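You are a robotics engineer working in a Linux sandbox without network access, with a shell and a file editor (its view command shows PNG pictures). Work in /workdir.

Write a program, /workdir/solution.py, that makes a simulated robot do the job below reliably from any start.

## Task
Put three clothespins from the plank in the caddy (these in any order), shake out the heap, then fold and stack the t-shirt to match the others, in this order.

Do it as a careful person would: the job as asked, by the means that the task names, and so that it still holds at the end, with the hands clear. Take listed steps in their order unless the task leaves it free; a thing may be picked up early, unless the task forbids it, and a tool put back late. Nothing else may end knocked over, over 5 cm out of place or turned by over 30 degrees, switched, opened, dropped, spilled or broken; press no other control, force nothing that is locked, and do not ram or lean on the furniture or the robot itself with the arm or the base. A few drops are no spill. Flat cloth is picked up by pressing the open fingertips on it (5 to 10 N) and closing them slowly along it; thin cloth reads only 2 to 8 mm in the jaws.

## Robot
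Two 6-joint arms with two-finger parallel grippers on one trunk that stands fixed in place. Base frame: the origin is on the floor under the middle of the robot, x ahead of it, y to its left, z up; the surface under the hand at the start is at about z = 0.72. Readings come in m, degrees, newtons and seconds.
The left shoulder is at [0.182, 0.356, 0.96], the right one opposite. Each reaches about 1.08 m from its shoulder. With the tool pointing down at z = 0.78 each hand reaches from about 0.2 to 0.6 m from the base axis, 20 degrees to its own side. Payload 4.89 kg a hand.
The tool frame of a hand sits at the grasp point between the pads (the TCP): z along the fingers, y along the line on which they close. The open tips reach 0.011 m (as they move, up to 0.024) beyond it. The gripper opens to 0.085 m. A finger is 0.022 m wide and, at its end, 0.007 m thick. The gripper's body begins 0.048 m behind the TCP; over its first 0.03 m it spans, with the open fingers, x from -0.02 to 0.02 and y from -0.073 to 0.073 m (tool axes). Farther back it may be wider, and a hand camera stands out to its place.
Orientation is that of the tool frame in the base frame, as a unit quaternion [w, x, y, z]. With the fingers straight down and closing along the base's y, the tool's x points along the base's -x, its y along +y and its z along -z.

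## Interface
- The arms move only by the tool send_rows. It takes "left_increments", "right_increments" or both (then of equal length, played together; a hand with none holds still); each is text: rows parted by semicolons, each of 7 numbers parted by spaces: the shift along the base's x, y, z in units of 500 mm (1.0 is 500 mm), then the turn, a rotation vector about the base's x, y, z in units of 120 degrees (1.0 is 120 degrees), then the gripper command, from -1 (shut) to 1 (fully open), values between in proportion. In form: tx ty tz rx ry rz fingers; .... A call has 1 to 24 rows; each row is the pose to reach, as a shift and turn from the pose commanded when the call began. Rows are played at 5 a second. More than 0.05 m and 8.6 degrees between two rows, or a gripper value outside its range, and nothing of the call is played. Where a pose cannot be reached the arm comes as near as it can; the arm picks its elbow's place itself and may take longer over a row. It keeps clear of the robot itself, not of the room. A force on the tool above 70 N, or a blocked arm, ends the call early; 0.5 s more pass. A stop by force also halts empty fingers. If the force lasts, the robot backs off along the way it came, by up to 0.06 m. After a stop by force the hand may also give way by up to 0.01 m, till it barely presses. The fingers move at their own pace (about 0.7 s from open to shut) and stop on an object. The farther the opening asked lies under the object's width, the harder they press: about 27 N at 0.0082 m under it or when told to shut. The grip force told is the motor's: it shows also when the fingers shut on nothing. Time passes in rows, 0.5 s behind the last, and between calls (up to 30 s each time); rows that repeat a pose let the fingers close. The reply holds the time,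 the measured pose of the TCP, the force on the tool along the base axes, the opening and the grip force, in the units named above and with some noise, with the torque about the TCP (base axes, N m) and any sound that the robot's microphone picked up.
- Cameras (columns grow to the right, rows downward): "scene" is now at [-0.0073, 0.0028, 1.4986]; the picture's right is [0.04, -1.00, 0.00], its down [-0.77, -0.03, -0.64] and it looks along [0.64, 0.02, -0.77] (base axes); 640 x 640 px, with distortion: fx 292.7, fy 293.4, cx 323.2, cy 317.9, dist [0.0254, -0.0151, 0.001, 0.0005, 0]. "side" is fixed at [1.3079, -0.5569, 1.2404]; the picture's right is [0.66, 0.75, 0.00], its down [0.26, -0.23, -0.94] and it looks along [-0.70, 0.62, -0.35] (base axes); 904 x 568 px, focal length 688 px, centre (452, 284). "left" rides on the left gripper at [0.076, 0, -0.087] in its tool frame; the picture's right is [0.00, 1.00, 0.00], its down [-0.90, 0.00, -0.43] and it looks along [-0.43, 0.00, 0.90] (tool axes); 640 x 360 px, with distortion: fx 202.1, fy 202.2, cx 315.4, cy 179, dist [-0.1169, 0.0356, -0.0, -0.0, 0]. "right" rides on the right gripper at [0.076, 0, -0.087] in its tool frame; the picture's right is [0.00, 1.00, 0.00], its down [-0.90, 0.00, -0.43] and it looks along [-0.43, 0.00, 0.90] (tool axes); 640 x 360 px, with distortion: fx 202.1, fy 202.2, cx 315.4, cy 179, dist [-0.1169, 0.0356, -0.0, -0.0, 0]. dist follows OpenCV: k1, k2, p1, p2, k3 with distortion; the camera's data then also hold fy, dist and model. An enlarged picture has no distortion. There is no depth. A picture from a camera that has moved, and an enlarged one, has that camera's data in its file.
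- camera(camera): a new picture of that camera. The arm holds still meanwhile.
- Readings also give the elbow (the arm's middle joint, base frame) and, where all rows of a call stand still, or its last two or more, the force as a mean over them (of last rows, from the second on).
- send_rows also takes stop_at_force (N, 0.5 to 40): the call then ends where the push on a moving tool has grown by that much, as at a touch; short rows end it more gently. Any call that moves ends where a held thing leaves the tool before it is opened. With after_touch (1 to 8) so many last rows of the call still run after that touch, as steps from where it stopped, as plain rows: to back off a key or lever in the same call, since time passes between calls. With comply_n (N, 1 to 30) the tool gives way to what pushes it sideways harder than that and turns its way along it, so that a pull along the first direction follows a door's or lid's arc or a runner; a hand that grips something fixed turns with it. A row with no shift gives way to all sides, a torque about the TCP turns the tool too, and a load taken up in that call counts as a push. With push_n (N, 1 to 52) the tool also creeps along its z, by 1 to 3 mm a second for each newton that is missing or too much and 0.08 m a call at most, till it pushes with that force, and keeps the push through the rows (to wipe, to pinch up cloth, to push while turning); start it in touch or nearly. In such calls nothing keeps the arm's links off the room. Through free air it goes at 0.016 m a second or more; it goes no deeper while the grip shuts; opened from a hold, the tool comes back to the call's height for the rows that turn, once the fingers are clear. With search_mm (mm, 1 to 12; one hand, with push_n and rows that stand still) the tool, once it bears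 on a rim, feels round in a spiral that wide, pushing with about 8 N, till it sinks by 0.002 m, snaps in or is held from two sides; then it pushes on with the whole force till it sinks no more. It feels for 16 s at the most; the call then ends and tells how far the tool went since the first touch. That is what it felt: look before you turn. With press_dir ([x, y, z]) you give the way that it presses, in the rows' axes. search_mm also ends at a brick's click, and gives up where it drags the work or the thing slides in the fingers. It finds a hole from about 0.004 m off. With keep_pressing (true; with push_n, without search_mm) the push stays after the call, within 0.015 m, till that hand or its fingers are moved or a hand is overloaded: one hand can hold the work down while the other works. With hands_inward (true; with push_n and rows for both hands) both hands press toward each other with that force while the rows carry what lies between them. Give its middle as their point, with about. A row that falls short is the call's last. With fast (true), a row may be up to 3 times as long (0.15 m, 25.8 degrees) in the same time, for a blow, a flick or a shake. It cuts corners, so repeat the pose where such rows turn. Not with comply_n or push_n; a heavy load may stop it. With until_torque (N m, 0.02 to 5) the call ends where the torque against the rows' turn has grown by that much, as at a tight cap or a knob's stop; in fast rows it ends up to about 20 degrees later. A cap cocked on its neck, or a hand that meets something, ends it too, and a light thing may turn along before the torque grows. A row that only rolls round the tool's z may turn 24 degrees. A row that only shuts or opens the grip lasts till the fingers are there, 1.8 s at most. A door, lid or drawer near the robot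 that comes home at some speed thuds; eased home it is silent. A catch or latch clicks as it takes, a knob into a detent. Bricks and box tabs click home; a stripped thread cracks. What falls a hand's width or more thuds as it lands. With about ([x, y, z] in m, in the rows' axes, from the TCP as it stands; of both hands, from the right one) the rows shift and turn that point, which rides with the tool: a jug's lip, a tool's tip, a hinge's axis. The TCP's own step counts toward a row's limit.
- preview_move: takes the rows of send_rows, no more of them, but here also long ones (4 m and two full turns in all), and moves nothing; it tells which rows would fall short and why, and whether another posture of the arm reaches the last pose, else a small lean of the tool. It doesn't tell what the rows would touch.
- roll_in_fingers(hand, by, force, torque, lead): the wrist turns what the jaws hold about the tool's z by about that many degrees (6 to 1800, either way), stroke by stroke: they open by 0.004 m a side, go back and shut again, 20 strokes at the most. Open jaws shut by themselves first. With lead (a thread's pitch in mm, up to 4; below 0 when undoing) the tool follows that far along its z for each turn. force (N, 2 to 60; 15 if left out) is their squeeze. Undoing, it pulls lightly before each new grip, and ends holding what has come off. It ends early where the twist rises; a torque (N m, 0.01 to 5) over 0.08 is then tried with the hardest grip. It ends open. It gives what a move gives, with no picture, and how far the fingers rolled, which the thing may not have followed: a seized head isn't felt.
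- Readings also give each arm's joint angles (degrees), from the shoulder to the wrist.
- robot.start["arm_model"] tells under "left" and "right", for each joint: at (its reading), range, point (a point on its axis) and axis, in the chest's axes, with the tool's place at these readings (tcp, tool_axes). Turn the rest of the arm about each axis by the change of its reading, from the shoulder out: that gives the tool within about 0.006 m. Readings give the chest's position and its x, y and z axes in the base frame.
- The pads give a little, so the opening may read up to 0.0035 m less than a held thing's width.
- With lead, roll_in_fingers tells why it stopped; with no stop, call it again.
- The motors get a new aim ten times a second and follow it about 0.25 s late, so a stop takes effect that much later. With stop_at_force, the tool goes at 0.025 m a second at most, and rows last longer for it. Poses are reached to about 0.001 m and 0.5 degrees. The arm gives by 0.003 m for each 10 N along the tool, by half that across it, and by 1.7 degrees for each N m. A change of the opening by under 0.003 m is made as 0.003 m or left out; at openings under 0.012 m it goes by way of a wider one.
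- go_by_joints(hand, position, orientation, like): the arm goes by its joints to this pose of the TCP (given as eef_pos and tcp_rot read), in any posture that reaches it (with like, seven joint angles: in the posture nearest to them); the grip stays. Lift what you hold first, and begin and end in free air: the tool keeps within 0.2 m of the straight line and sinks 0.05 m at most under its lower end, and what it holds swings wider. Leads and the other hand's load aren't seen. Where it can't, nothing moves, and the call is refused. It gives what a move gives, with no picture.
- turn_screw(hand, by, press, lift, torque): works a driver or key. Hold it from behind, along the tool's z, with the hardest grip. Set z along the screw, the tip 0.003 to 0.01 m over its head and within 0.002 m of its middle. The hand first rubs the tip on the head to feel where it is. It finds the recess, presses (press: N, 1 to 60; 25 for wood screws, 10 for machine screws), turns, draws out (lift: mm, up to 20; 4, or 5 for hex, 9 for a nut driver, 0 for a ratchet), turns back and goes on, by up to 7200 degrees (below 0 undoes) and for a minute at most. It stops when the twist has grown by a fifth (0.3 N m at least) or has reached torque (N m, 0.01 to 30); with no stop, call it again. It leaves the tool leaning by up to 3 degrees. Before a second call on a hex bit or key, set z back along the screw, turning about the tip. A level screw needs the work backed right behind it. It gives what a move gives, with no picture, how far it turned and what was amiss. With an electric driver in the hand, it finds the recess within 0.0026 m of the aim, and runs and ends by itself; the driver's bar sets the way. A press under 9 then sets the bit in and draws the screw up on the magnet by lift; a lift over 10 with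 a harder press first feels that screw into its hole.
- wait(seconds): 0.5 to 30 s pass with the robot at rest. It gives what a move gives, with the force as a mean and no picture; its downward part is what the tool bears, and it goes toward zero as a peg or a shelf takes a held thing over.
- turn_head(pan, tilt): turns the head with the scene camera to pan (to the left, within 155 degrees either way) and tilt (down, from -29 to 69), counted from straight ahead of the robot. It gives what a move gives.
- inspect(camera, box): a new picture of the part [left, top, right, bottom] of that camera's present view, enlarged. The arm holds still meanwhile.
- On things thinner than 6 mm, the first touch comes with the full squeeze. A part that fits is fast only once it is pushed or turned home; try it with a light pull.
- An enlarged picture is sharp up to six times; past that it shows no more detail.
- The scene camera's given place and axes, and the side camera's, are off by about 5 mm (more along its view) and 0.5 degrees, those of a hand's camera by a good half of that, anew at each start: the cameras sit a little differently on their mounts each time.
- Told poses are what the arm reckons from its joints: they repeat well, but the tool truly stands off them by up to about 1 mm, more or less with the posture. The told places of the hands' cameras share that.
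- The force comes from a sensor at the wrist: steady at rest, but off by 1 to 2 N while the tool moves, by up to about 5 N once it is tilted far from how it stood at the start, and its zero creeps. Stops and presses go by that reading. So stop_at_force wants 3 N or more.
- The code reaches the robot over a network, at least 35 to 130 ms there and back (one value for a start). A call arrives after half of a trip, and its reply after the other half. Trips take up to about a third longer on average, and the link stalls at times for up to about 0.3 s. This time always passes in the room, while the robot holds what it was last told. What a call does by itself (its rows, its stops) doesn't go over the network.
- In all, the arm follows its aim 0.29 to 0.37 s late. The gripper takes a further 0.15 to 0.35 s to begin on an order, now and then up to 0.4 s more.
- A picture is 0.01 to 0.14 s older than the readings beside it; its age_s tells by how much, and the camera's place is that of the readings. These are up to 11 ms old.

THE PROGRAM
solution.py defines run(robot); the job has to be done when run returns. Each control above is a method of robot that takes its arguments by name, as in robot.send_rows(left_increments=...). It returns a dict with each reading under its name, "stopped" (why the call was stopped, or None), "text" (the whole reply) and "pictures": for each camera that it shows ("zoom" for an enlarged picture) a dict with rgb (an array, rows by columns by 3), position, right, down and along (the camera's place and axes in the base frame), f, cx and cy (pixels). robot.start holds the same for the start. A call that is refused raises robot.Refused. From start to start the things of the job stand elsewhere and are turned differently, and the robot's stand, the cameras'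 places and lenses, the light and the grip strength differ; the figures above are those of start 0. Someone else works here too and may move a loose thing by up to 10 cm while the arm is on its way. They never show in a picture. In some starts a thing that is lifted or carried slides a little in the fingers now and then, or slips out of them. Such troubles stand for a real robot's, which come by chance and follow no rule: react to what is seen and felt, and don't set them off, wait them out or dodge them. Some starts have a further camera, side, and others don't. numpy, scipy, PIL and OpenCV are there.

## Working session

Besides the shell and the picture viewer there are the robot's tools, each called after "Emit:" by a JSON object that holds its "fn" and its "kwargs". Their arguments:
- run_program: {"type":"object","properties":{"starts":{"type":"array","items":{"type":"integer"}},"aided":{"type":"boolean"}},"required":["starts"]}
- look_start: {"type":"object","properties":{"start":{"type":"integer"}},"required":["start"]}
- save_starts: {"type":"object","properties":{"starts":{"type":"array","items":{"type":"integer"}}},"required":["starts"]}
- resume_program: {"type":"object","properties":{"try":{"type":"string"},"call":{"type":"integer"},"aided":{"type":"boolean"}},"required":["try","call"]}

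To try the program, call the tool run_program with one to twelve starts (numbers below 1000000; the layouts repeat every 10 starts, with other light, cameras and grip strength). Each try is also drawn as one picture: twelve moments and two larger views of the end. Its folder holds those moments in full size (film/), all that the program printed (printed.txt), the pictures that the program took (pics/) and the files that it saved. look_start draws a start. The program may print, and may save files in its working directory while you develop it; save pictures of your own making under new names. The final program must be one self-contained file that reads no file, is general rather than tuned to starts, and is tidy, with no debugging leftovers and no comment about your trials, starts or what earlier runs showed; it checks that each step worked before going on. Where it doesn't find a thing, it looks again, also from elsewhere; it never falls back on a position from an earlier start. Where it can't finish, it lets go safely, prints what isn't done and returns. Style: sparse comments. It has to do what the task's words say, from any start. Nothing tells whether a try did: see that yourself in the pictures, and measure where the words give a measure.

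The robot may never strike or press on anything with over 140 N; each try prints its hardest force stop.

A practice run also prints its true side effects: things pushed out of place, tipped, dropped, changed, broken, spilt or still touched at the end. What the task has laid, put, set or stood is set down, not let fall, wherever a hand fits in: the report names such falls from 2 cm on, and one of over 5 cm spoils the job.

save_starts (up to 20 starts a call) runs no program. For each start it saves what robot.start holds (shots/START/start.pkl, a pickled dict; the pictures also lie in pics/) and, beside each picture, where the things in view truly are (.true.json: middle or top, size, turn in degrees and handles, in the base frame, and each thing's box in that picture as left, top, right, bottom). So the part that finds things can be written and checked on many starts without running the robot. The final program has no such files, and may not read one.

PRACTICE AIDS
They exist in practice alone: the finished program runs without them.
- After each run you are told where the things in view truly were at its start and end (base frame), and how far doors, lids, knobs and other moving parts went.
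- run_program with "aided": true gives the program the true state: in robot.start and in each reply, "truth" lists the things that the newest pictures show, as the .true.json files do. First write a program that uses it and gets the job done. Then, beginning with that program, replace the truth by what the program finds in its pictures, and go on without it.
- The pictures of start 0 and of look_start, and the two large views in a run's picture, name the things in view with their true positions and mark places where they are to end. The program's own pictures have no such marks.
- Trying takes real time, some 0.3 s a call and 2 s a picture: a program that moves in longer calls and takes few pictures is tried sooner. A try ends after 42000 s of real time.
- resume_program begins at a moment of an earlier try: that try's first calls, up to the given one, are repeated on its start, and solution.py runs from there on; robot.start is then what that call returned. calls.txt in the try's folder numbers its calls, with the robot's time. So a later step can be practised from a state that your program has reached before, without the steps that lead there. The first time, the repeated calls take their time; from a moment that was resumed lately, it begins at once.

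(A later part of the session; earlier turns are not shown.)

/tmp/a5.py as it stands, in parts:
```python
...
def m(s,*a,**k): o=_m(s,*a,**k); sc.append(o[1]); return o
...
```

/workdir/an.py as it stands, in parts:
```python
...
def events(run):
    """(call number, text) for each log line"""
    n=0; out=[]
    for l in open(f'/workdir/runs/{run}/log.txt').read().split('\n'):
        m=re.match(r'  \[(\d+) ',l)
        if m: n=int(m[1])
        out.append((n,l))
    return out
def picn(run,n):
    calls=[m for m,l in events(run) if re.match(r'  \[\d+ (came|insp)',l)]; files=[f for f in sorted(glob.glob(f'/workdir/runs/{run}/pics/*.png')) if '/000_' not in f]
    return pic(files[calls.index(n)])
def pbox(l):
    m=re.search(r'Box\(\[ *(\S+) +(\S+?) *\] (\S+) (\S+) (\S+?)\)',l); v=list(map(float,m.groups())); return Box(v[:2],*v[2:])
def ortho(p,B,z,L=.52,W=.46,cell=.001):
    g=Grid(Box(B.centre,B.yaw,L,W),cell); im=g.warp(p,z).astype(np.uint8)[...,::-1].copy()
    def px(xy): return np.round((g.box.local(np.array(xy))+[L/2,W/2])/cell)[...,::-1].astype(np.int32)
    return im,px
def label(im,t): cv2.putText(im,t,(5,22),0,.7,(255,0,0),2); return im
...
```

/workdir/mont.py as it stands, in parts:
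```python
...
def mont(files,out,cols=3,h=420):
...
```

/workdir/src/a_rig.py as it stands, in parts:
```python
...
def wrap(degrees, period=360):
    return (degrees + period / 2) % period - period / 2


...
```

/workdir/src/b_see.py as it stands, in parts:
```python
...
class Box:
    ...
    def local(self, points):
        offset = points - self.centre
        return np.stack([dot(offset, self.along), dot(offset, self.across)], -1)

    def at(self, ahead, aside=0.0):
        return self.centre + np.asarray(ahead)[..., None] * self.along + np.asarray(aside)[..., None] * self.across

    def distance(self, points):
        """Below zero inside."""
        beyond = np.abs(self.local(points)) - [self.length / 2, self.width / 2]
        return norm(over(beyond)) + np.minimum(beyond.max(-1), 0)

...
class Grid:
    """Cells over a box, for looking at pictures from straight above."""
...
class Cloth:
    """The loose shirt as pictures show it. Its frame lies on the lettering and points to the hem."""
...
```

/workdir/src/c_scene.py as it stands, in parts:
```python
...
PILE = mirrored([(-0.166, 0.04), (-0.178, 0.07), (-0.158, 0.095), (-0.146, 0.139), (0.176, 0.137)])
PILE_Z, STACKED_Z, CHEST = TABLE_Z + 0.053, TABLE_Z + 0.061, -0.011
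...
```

```bash
cd /workdir; cat /tmp/seq.py; echo; cat /tmp/a4.py; echo; cat /tmp/n2.py; echo; cat /tmp/p1.py; echo; cat /tmp/o1.py; python /tmp/seq.py 026 110 111 112 113 114 115 116 117 118 119 120 128
```

```text
exec(open('/workdir/an.py').read())
for k in sys.argv[2:]:
    run='%s_start%s'%(sys.argv[1],k); print('=====',k); t=0; line=''
    for n,l in events(run):
        m=re.match(r'  \[\d+ \w+ w\d+ t(\d+)',l)
        if m: t=int(m[1])
        if l.startswith('> advance'): print(line); line='%4d c%d'%(t,n)
        m=re.match(r'> (hang_up|open_diagonal|spread|fold_across|half_frame|draw_out|put_down|stack|push_home|take_off|lies_neatly|straighten)',l)
        if m: line+=' '+m[1]
        if l.startswith('< pose'): line+=' fit%s'%l.rstrip(') ').split()[-1]
        if l.startswith('< overview'): line+=' A%s %s'%(re.search(r'area (\S+)',l)[1],'up' if 'chest Box' in l else '--')
        if l.startswith('< pinch_tip'): line+='+' if 'True' in l else '-'
        if l.startswith('< tauten'): line+=' T%.2f'%pbox(l).length
        if re.match(r'< (spread|fold_across|stack|lies_neatly|open_diag)',l): line+='='+l.split()[-1][0]
        if l.startswith('< half_frame'): line+='=ok'
        if l.startswith('! ') and l[2:9]=='advance': line+=' !'+l[10:70]
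    print(line,'end',t)

exec(open('/workdir/an.py').read())
ims=[]
for k in sys.argv[2:]:
    run='%s_start%s'%(sys.argv[1],k); ev=events(run)
    I=[j for j,(n,l) in enumerate(ev) if l.startswith('< stack True')]
    if not I: print(k,'no stack'); continue
    for i in I:
        nb,B=[(n,pbox(l)) for n,l in ev[:i] if l.startswith('< see_pile')][-1]
        na=[n for n,l in ev[i:] if ' came ' in l][0]
        for tag,n,z in ((k+'b',nb,PILE_Z),(k,na,STACKED_Z)):
            c=Cloth(Grid(B,.003,.15),[picn(run,n)],z); q=B.local(c.points)
            print(tag,'chest',c.chest and (B.local(c.chest.centre),round(wrap(c.chest.yaw-B.yaw,180),1)),'ext',q.min(0),q.max(0),'out %.3f'%B.distance(c.points).max())
        im,px=ortho(picn(run,na),B,STACKED_Z); cv2.polylines(im,[px(B.at(*PILE.T))],True,(0,255,0),1); ims.append(label(im,k))
mont(ims,'v/m.jpg',6,350)

exec(open('/workdir/an.py').read())
rows=[]; N=6
for a in sys.argv[2:]:
    k,want=(a+'.1').split('.')[:2]
    run='%s_start%s'%(sys.argv[1],k); ev=events(run); r=0; on=False; ims=[]
    for n,l in ev:
        if ' came ' in l: last=n
        if l.startswith('> push_home'): r+=1; on=r==int(want)
        if l.startswith('> lies'): on=False
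        if not on: continue
        if l.startswith('< see_pile'):
            pile=pbox(l); im,px=ortho(picn(run,last),pile,STACKED_Z,.48,.44); cv2.polylines(im,[px(pile.at(*PILE.T))],True,(0,255,0),1); ims.append(label(im,'%s %d'%(a,len(ims))))
        if l.startswith('> stroke'):
            c=list(map(float,re.findall(r'-?\d+\.\d*',l))); p=pile.at(*c[:2]); cv2.arrowedLine(ims[-1],tuple(map(int,px(p))),tuple(map(int,px(p+c[5]*toward(pile.yaw+c[2]+c[3])))),(255,0,0),2)
    rows+=(ims+[ims[0]*0]*N)[:N]
mont(rows,'v/m.jpg',N,330)

exec(open('/workdir/an.py').read())
run='%s_start%s'%tuple(sys.argv[1:3]); ev=events(run); ims=[]
home=[pbox(l) for n,l in ev if l.startswith('< see_pile')][0]; plank=[pbox(l) for n,l in ev if l.startswith('= find_plank')][1]; board=Box(home.at(-.008),home.yaw,.37,.3)
V=Box((home.centre+plank.centre)/2,180.)
for n,l in ev:
    if ' came ' in l: last=n
    if l.startswith('< see_pile'):
        im,px=ortho(picn(run,last),V,PLANK_Z,.7,.8,.002)
        for b,c in ((board,(255,0,0)),(plank,(0,255,255)),(pbox(l),(0,255,0))): cv2.polylines(im,[px(b.rim()[[0,1,3,2]])],True,c,1)
        ims.append(label(im,str(last)))
mont(ims,'v/m.jpg',6,280)

exec(open('/workdir/an.py').read())
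ims=[]
for spec in sys.argv[2:]:
    k,a,b=spec.split(':'); run='%s_start%s'%(sys.argv[1],k); T=table_of(run); g=Grid(T,.003,.01)
    ev=events(run); O=[(i,n) for i,(n,l) in enumerate(ev) if l.startswith('< overview')]
    for j,(tag,ps,line) in list(enumerate(overviews(run)))[int(a):int(b)]:
        c=Cloth(g,ps,TABLE_Z+.006,(g.xy[...,1]*0==0)); m=re.search(r'Cloth\(\[ *(\S+) +(\S+?) *\]',ev[O[j][0]][1]); B=Box((float(m[1]),float(m[2])),180.)
        best=max(ps,key=lambda p:(ortho(p,B,TABLE_Z+.006,.8,.8,.004)[0].sum(-1)>0).sum())
        im,px=ortho(best,B,TABLE_Z+.006,.95,.95,.0025)
        F=pbox(line); cv2.polylines(im,[px(F.at(*SHIRT.T))],True,(0,255,0),1)
        ims.append(label(im,'%s.%d %s %s'%(k,j,tag[:6],line.rstrip(') ').split()[-1])))
mont(ims,'v/m.jpg',6,320)
===== 110

 115 c64 A0.062 -- fit0.419 hang_up++ open_diagonal T0.62+=F T0.42
 185 c98 A0.199 -- fit0.705 spread=T
 214 c108 A0.257 up fit0.775 fold_across=T
 243 c118 A0.185 up fit0.837 half_frame spread=T
 272 c128 A0.276 up fit0.789 fold_across=T
 295 c138 A0.182 up fit0.889 half_frame=ok draw_out
 368 c166 A0.180 up fit0.869 half_frame=ok stack=T lies_neatly=T push_home straighten end 530
===== 111

 145 c82 A0.059 -- fit0.424 hang_up++ open_diagonal T0.68+=T T0.53
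 220 c118 A0.309 up fit0.923 fold_across=T
 249 c128 A0.179 up fit0.903 half_frame=ok draw_out
 325 c158 A0.179 up fit0.905 half_frame=ok stack=T lies_neatly=T push_home straighten end 447
===== 112

 110 c62 A0.053 -- fit0.530 hang_up++ open_diagonal T0.67+=T T0.54
 181 c98 A0.285 up fit0.867 fold_across=T
 211 c109 A0.195 up fit0.843 half_frame spread=T
 239 c119 A0.263 up fit0.820 fold_across=T
 264 c129 A0.169 up fit0.866 half_frame=ok draw_out
 318 c157 A0.168 up fit0.865 half_frame=ok stack=T lies_neatly=T push_home straighten end 424
===== 113

 112 c63 A0.064 -- fit0.506 hang_up++ open_diagonal T0.69+=F T0.53
 180 c98 A0.288 up fit0.867 fold_across=T
 209 c109 A0.186 up fit0.893 half_frame=ok draw_out
 300 c144 A0.186 up fit0.895 half_frame=ok stack=T lies_neatly=T push_home straighten end 443
===== 114

 116 c62 A0.056 -- fit0.513 hang_up++ open_diagonal T0.59+=F T0.53
 182 c95 A0.273 up fit0.773 fold_across=T
 210 c106 A0.177 up fit0.901 half_frame=ok draw_out
 274 c134 A0.177 up fit0.902 half_frame=ok stack=T lies_neatly=T push_home straighten end 447
===== 115

 130 c80 A0.065 -- fit0.549 hang_up++ open_diagonal T0.64+=T T0.52
 198 c115 A0.276 up fit0.828 fold_across=T
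 220 c125 A0.178 up fit0.891 half_frame=ok draw_out
 302 c155 A0.177 up fit0.887 half_frame=ok stack=T lies_neatly=T push_home straighten end 441
===== 116

 108 c61 A0.063 -- fit0.482 hang_up++ open_diagonal T0.67+=F T0.53
 176 c96 A0.275 up fit0.836 fold_across=F spread=T
 211 c107 A0.295 up fit0.837 fold_across=T
 236 c117 A0.173 up fit0.899 half_frame=ok draw_out
 330 c152 A0.173 up fit0.903 half_frame=ok stack=T lies_neatly=T push_home straighten end 462
===== 117

 112 c62 A0.059 -- fit0.504 hang_up++ open_diagonal T0.60+=F T0.44
 182 c94 A0.175 -- fit0.555 hang_up++ open_diagonal T0.70+=F T0.39
 259 c131 A0.239 -- fit0.749 spread=T
 298 c142 A0.238 -- fit0.744 spread=T
 330 c152 A0.234 -- fit0.730 spread=T
 360 c163 A0.297 -- fit0.909 spread=T
 385 c173 A0.284 up fit0.829 fold_across=T
 413 c183 A0.172 up fit0.862 half_frame spread=T end 449
===== 118

 140 c85 A0.060 -- fit0.507 hang_up++ open_diagonal T0.66+=T T0.51
 203 c120 A0.274 up fit0.833 fold_across=T
 226 c130 A0.180 up fit0.909 half_frame=ok draw_out
 327 c176 A0.181 up fit0.912 half_frame=ok stack=T lies_neatly=T push_home push_home straighten end 538
===== 119

 106 c62 A0.049 -- fit0.535 hang_up++ open_diagonal T0.67+=T T0.48
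 177 c97 A0.276 up fit0.828 fold_across=T
 202 c107 A0.180 up fit0.867 half_frame=ok draw_out
 244 c124 A0.172 up fit0.858 half_frame spread=T
 273 c134 A0.171 up fit0.792 half_frame=ok stack=T lies_neatly=F push_home take_off put_down
 399 c191 A0.061 up fit0.330 hang_up+ !the shirt is not in sight put_down
 431 c206 A0.055 -- fit0.000 hang_up+ !the shirt is not in sight put_down
 462 c221 A0.052 -- fit0.000 hang_up+ !stopped in row 6 (right hand): the held thing left the tool; put_down
 482 c231 A0.050 -- fit0.000 hang_up+ !stopped in row 6 (right hand): the held thing left the tool; put_down
 502 c241 A0.051 -- fit0.000 hang_up+ !the shirt is not in sight put_down end 538
===== 120

 111 c62 A0.062 -- fit0.432 hang_up++ open_diagonal T0.59+=F T0.49
 174 c94 A0.258 up fit0.682 spread=T
 210 c106 A0.298 up fit0.818 fold_across=T
 239 c116 A0.162 up fit0.825 half_frame spread=T
 263 c126 A0.153 up fit0.819 half_frame spread=F hang_up++ open_diagonal T0.62+=T T0.46
 336 c159 A0.270 up fit0.805 fold_across=T
 359 c169 A0.179 up fit0.859 half_frame=ok draw_out !the pile is not in sight put_down end 444
===== 128

 119 c70 A0.062 -- fit0.520 hang_up++ open_diagonal T0.65+=T T0.53
 187 c105 A0.305 up fit0.891 fold_across=T
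 214 c115 A0.193 up fit0.885 half_frame=ok draw_out
 325 c163 A0.194 up fit0.880 half_frame=ok stack=T lies_neatly=T push_home straighten end 462
```

```bash
cd /workdir; cat an.py; python /tmp/a4.py 026 110 111 112 113 114 115 116 118 119 128; ls runs/026_start110 runs/026_start110/film
```

```text
import sys,re,glob,os; sys.path.insert(0,'/workdir')
from t4 import *
def events(run):
    """(call number, text) for each log line"""
    n=0; out=[]
    for l in open(f'/workdir/runs/{run}/log.txt').read().split('\n'):
        m=re.match(r'  \[(\d+) ',l)
        if m: n=int(m[1])
        out.append((n,l))
    return out
def picn(run,n):
    calls=[m for m,l in events(run) if re.match(r'  \[\d+ (came|insp)',l)]; files=[f for f in sorted(glob.glob(f'/workdir/runs/{run}/pics/*.png')) if '/000_' not in f]
    return pic(files[calls.index(n)])
def pbox(l):
    m=re.search(r'Box\(\[ *(\S+) +(\S+?) *\] (\S+) (\S+) (\S+?)\)',l); v=list(map(float,m.groups())); return Box(v[:2],*v[2:])
def ortho(p,B,z,L=.52,W=.46,cell=.001):
    g=Grid(Box(B.centre,B.yaw,L,W),cell); im=g.warp(p,z).astype(np.uint8)[...,::-1].copy()
    def px(xy): return np.round((g.box.local(np.array(xy))+[L/2,W/2])/cell)[...,::-1].astype(np.int32)
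    return im,px
def label(im,t): cv2.putText(im,t,(5,22),0,.7,(255,0,0),2); return im
def overviews(run):
    ev=events(run); out=[]; tag='start'
    for i,(n,l) in enumerate(ev):
        m=re.match(r'> (hang_up|spread|fold_across|draw_out|put_down|stack)',l)
        if m: tag=m[1]
        if l.startswith('< overview'):
            ns=[m for m,t in ev[:i] if ' came ' in t][-2:]; out.append((tag,[picn(run,m) for m in ns],ev[i+2][1]))
    return out
def table_of(run): return [pbox(l) for n,l in events(run) if l.startswith('= find_table')][-1]
110b chest (array([-0.011, -0.002]), np.float64(-0.0)) ext [-0.174 -0.136] [0.174 0.143] out 0.004
110 chest (array([-0.006,  0.001]), np.float64(1.9)) ext [-0.18  -0.151] [0.192 0.155] out 0.016
111b chest (array([-0.012, -0.001]), np.float64(0.6)) ext [-0.171 -0.133] [0.171 0.137] out -0.002
111 chest (array([-0.009,  0.004]), np.float64(-1.1)) ext [-0.174 -0.148] [0.192 0.149] out 0.015
112b chest (array([-0.009, -0.002]), np.float64(0.7)) ext [-0.174 -0.136] [0.174 0.137] out -0.002
112 chest (array([-0.009, -0.011]), np.float64(1.8)) ext [-0.174 -0.157] [0.189 0.146] out 0.018
113b chest (array([-0.011, -0.001]), np.float64(-0.0)) ext [-0.171 -0.133] [0.174 0.137] out -0.002
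113 chest (array([-0.012, -0.002]), np.float64(2.3)) ext [-0.18  -0.139] [0.207 0.146] out 0.030
114b chest (array([-0.012, -0.001]), np.float64(0.2)) ext [-0.171 -0.133] [0.171 0.143] out 0.004
114 chest (array([-0.015, -0.004]), np.float64(0.5)) ext [-0.186 -0.148] [0.192 0.146] out 0.015
115b chest (array([-0.012, -0.004]), np.float64(1.2)) ext [-0.174 -0.139] [0.177 0.146] out 0.007
115 chest (array([-0.01 , -0.004]), np.float64(-0.5)) ext [-0.18  -0.154] [0.189 0.146] out 0.015
116b chest (array([-0.011, -0.001]), np.float64(-0.1)) ext [-0.171 -0.133] [0.171 0.14 ] out 0.001
116 chest (array([-0.015,  0.003]), np.float64(-0.5)) ext [-0.18  -0.139] [0.186 0.146] out 0.009
118b chest (array([-0.01 , -0.001]), np.float64(0.5)) ext [-0.174 -0.151] [0.198 0.167] out 0.028
118 chest (array([-0.01 , -0.001]), np.float64(1.6)) ext [-0.183 -0.148] [0.195 0.164] out 0.025
119b chest (array([-0.012, -0.005]), np.float64(0.7)) ext [-0.327 -0.289] [0.174 0.143] out 0.212
119 chest (array([-0.05 , -0.003]), np.float64(0.4)) ext [-0.198 -0.151] [0.18  0.146] out 0.021
128b chest (array([-0.012, -0.002]), np.float64(0.4)) ext [-0.174 -0.136] [0.183 0.14 ] out 0.006
128 chest (array([-0.02 , -0.006]), np.float64(-0.4)) ext [-0.189 -0.154] [0.189 0.146] out 0.015
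runs/026_start110:
calls.txt
d01_stretch_scene.jpg
d01_stretch_side.jpg
d02_stretch_scene.jpg
d02_stretch_side.jpg
d03_open_diagonal0_scene.jpg
d03_open_diagonal0_side.jpg
d04_spread0_scene.jpg
d04_spread0_side.jpg
d05_fold_across0_scene.jpg
d05_fold_across0_side.jpg
d06_spread0_scene.jpg
d06_spread0_side.jpg
d07_fold_across0_scene.jpg
d07_fold_across0_side.jpg
d08_stack0_scene.jpg
d08_stack0_side.jpg
d09_stack3_scene.jpg
d09_stack3_side.jpg
d10_stack5_scene.jpg
d10_stack5_side.jpg
d11_pile_scene.jpg
d11_pile_side.jpg
d12_pile_scene.jpg
d12_pile_side.jpg
film
film.png
log.txt
pics
printed.txt
solution.py

runs/026_start110/film:
00_0s.png
01_26s.png
02_52s.png
03_75s.png
04_98s.png
05_130s.png
06_167s.png
07_214s.png
08_275s.png
09_346s.png
10_430s.png
11_533s.png
```

View /workdir/v/m.jpg

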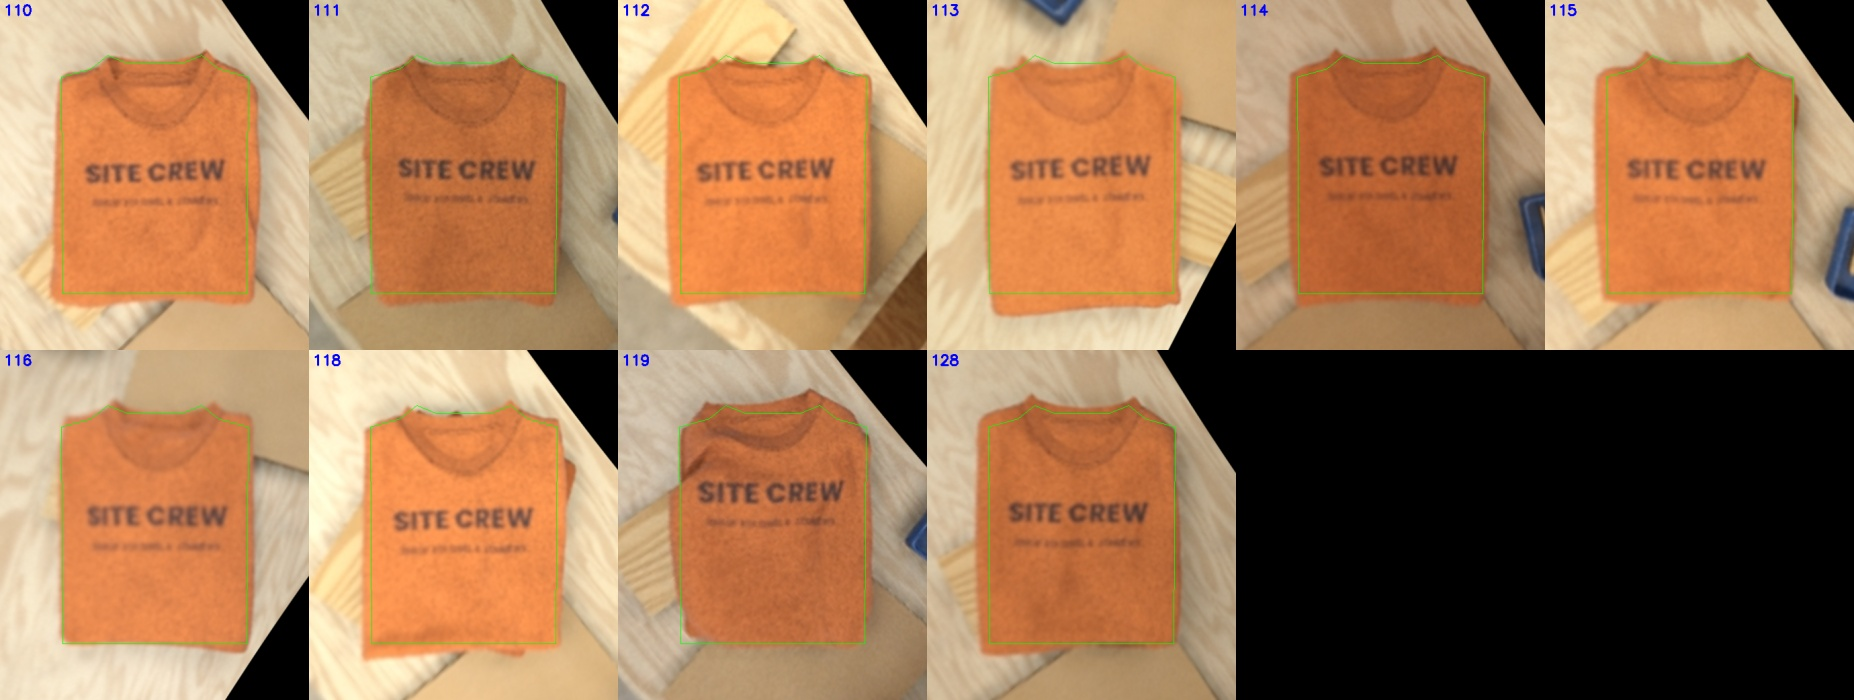

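```bash
cd /workdir; cat > /tmp/e1.py <<'E'
exec(open('/workdir/an.py').read())
ims=[]
for k in sys.argv[2:]:
    run='%s_start%s'%(sys.argv[1],k); ev=events(run); home=[pbox(l) for n,l in ev if l.startswith('< see_pile')][0]
    for n,l in ev:
        if ' came ' in l: last=n
        if l.startswith('< see_pile'): fin=(last,pbox(l))
    n,B=fin; top=PILE_Z+.02
    c=Cloth(Grid(B,.002,.12),[picn(run,n)],top); q=B.local(c.points)
    print(k,'off home',home.local(B.centre),round(wrap(B.yaw-home.yaw),1),'chest',c.chest and (B.local(c.chest.centre),round(wrap(c.chest.yaw-B.yaw,180),1)),'size',np.ptp(q,axis=0),'out %.3f'%B.distance(c.points).max())
    im,px=ortho(picn(run,n),B,top); cv2.polylines(im,[px(home.at(*PILE.T))],True,(0,255,0),1); ims.append(label(im,k))
mont(ims,'v/m.jpg',5,400)
E
python /tmp/e1.py 026 110 111 112 113 114 115 116 118 119 128
```

```text
110 off home [-0.001 -0.008] -2.0 chest (array([0.001, 0.009]), np.float64(3.0)) size [0.382 0.302] out 0.030
111 off home [ 0.002 -0.006] 1.4 chest (array([-0.013,  0.001]), np.float64(-0.1)) size [0.362 0.29 ] out 0.010
112 off home [-0.01   0.017] 2.3 chest (array([-0.012,  0.007]), np.float64(1.1)) size [0.376 0.354] out 0.078
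113 off home [-0.002  0.002] -1.2 chest (array([-0.026, -0.005]), np.float64(2.3)) size [0.384 0.36 ] out 0.080
114 off home [-0.009 -0.007] 1.8 chest (array([-0.007,  0.003]), np.float64(-0.7)) size [0.374 0.29 ] out 0.020
115 off home [ 0.004 -0.019] -1.2 chest (array([-0.005, -0.005]), np.float64(2.0)) size [0.376 0.294] out 0.020
116 off home [ 0.011 -0.014] -0.3 chest (array([-0.012, -0.001]), np.float64(0.7)) size [0.356 0.284] out 0.006
118 off home [-0.015 -0.147] 8.6 chest (array([-0.01 , -0.009]), np.float64(2.9)) size [0.382 0.302] out 0.024
119 off home [ 0.001 -0.001] 0.2 chest (array([-0.048, -0.004]), np.float64(2.1)) size [0.37  0.296] out 0.020
128 off home [-0.008 -0.015] -0.2 chest (array([-0.009,  0.006]), np.float64(1.6)) size [0.386 0.302] out 0.028
```

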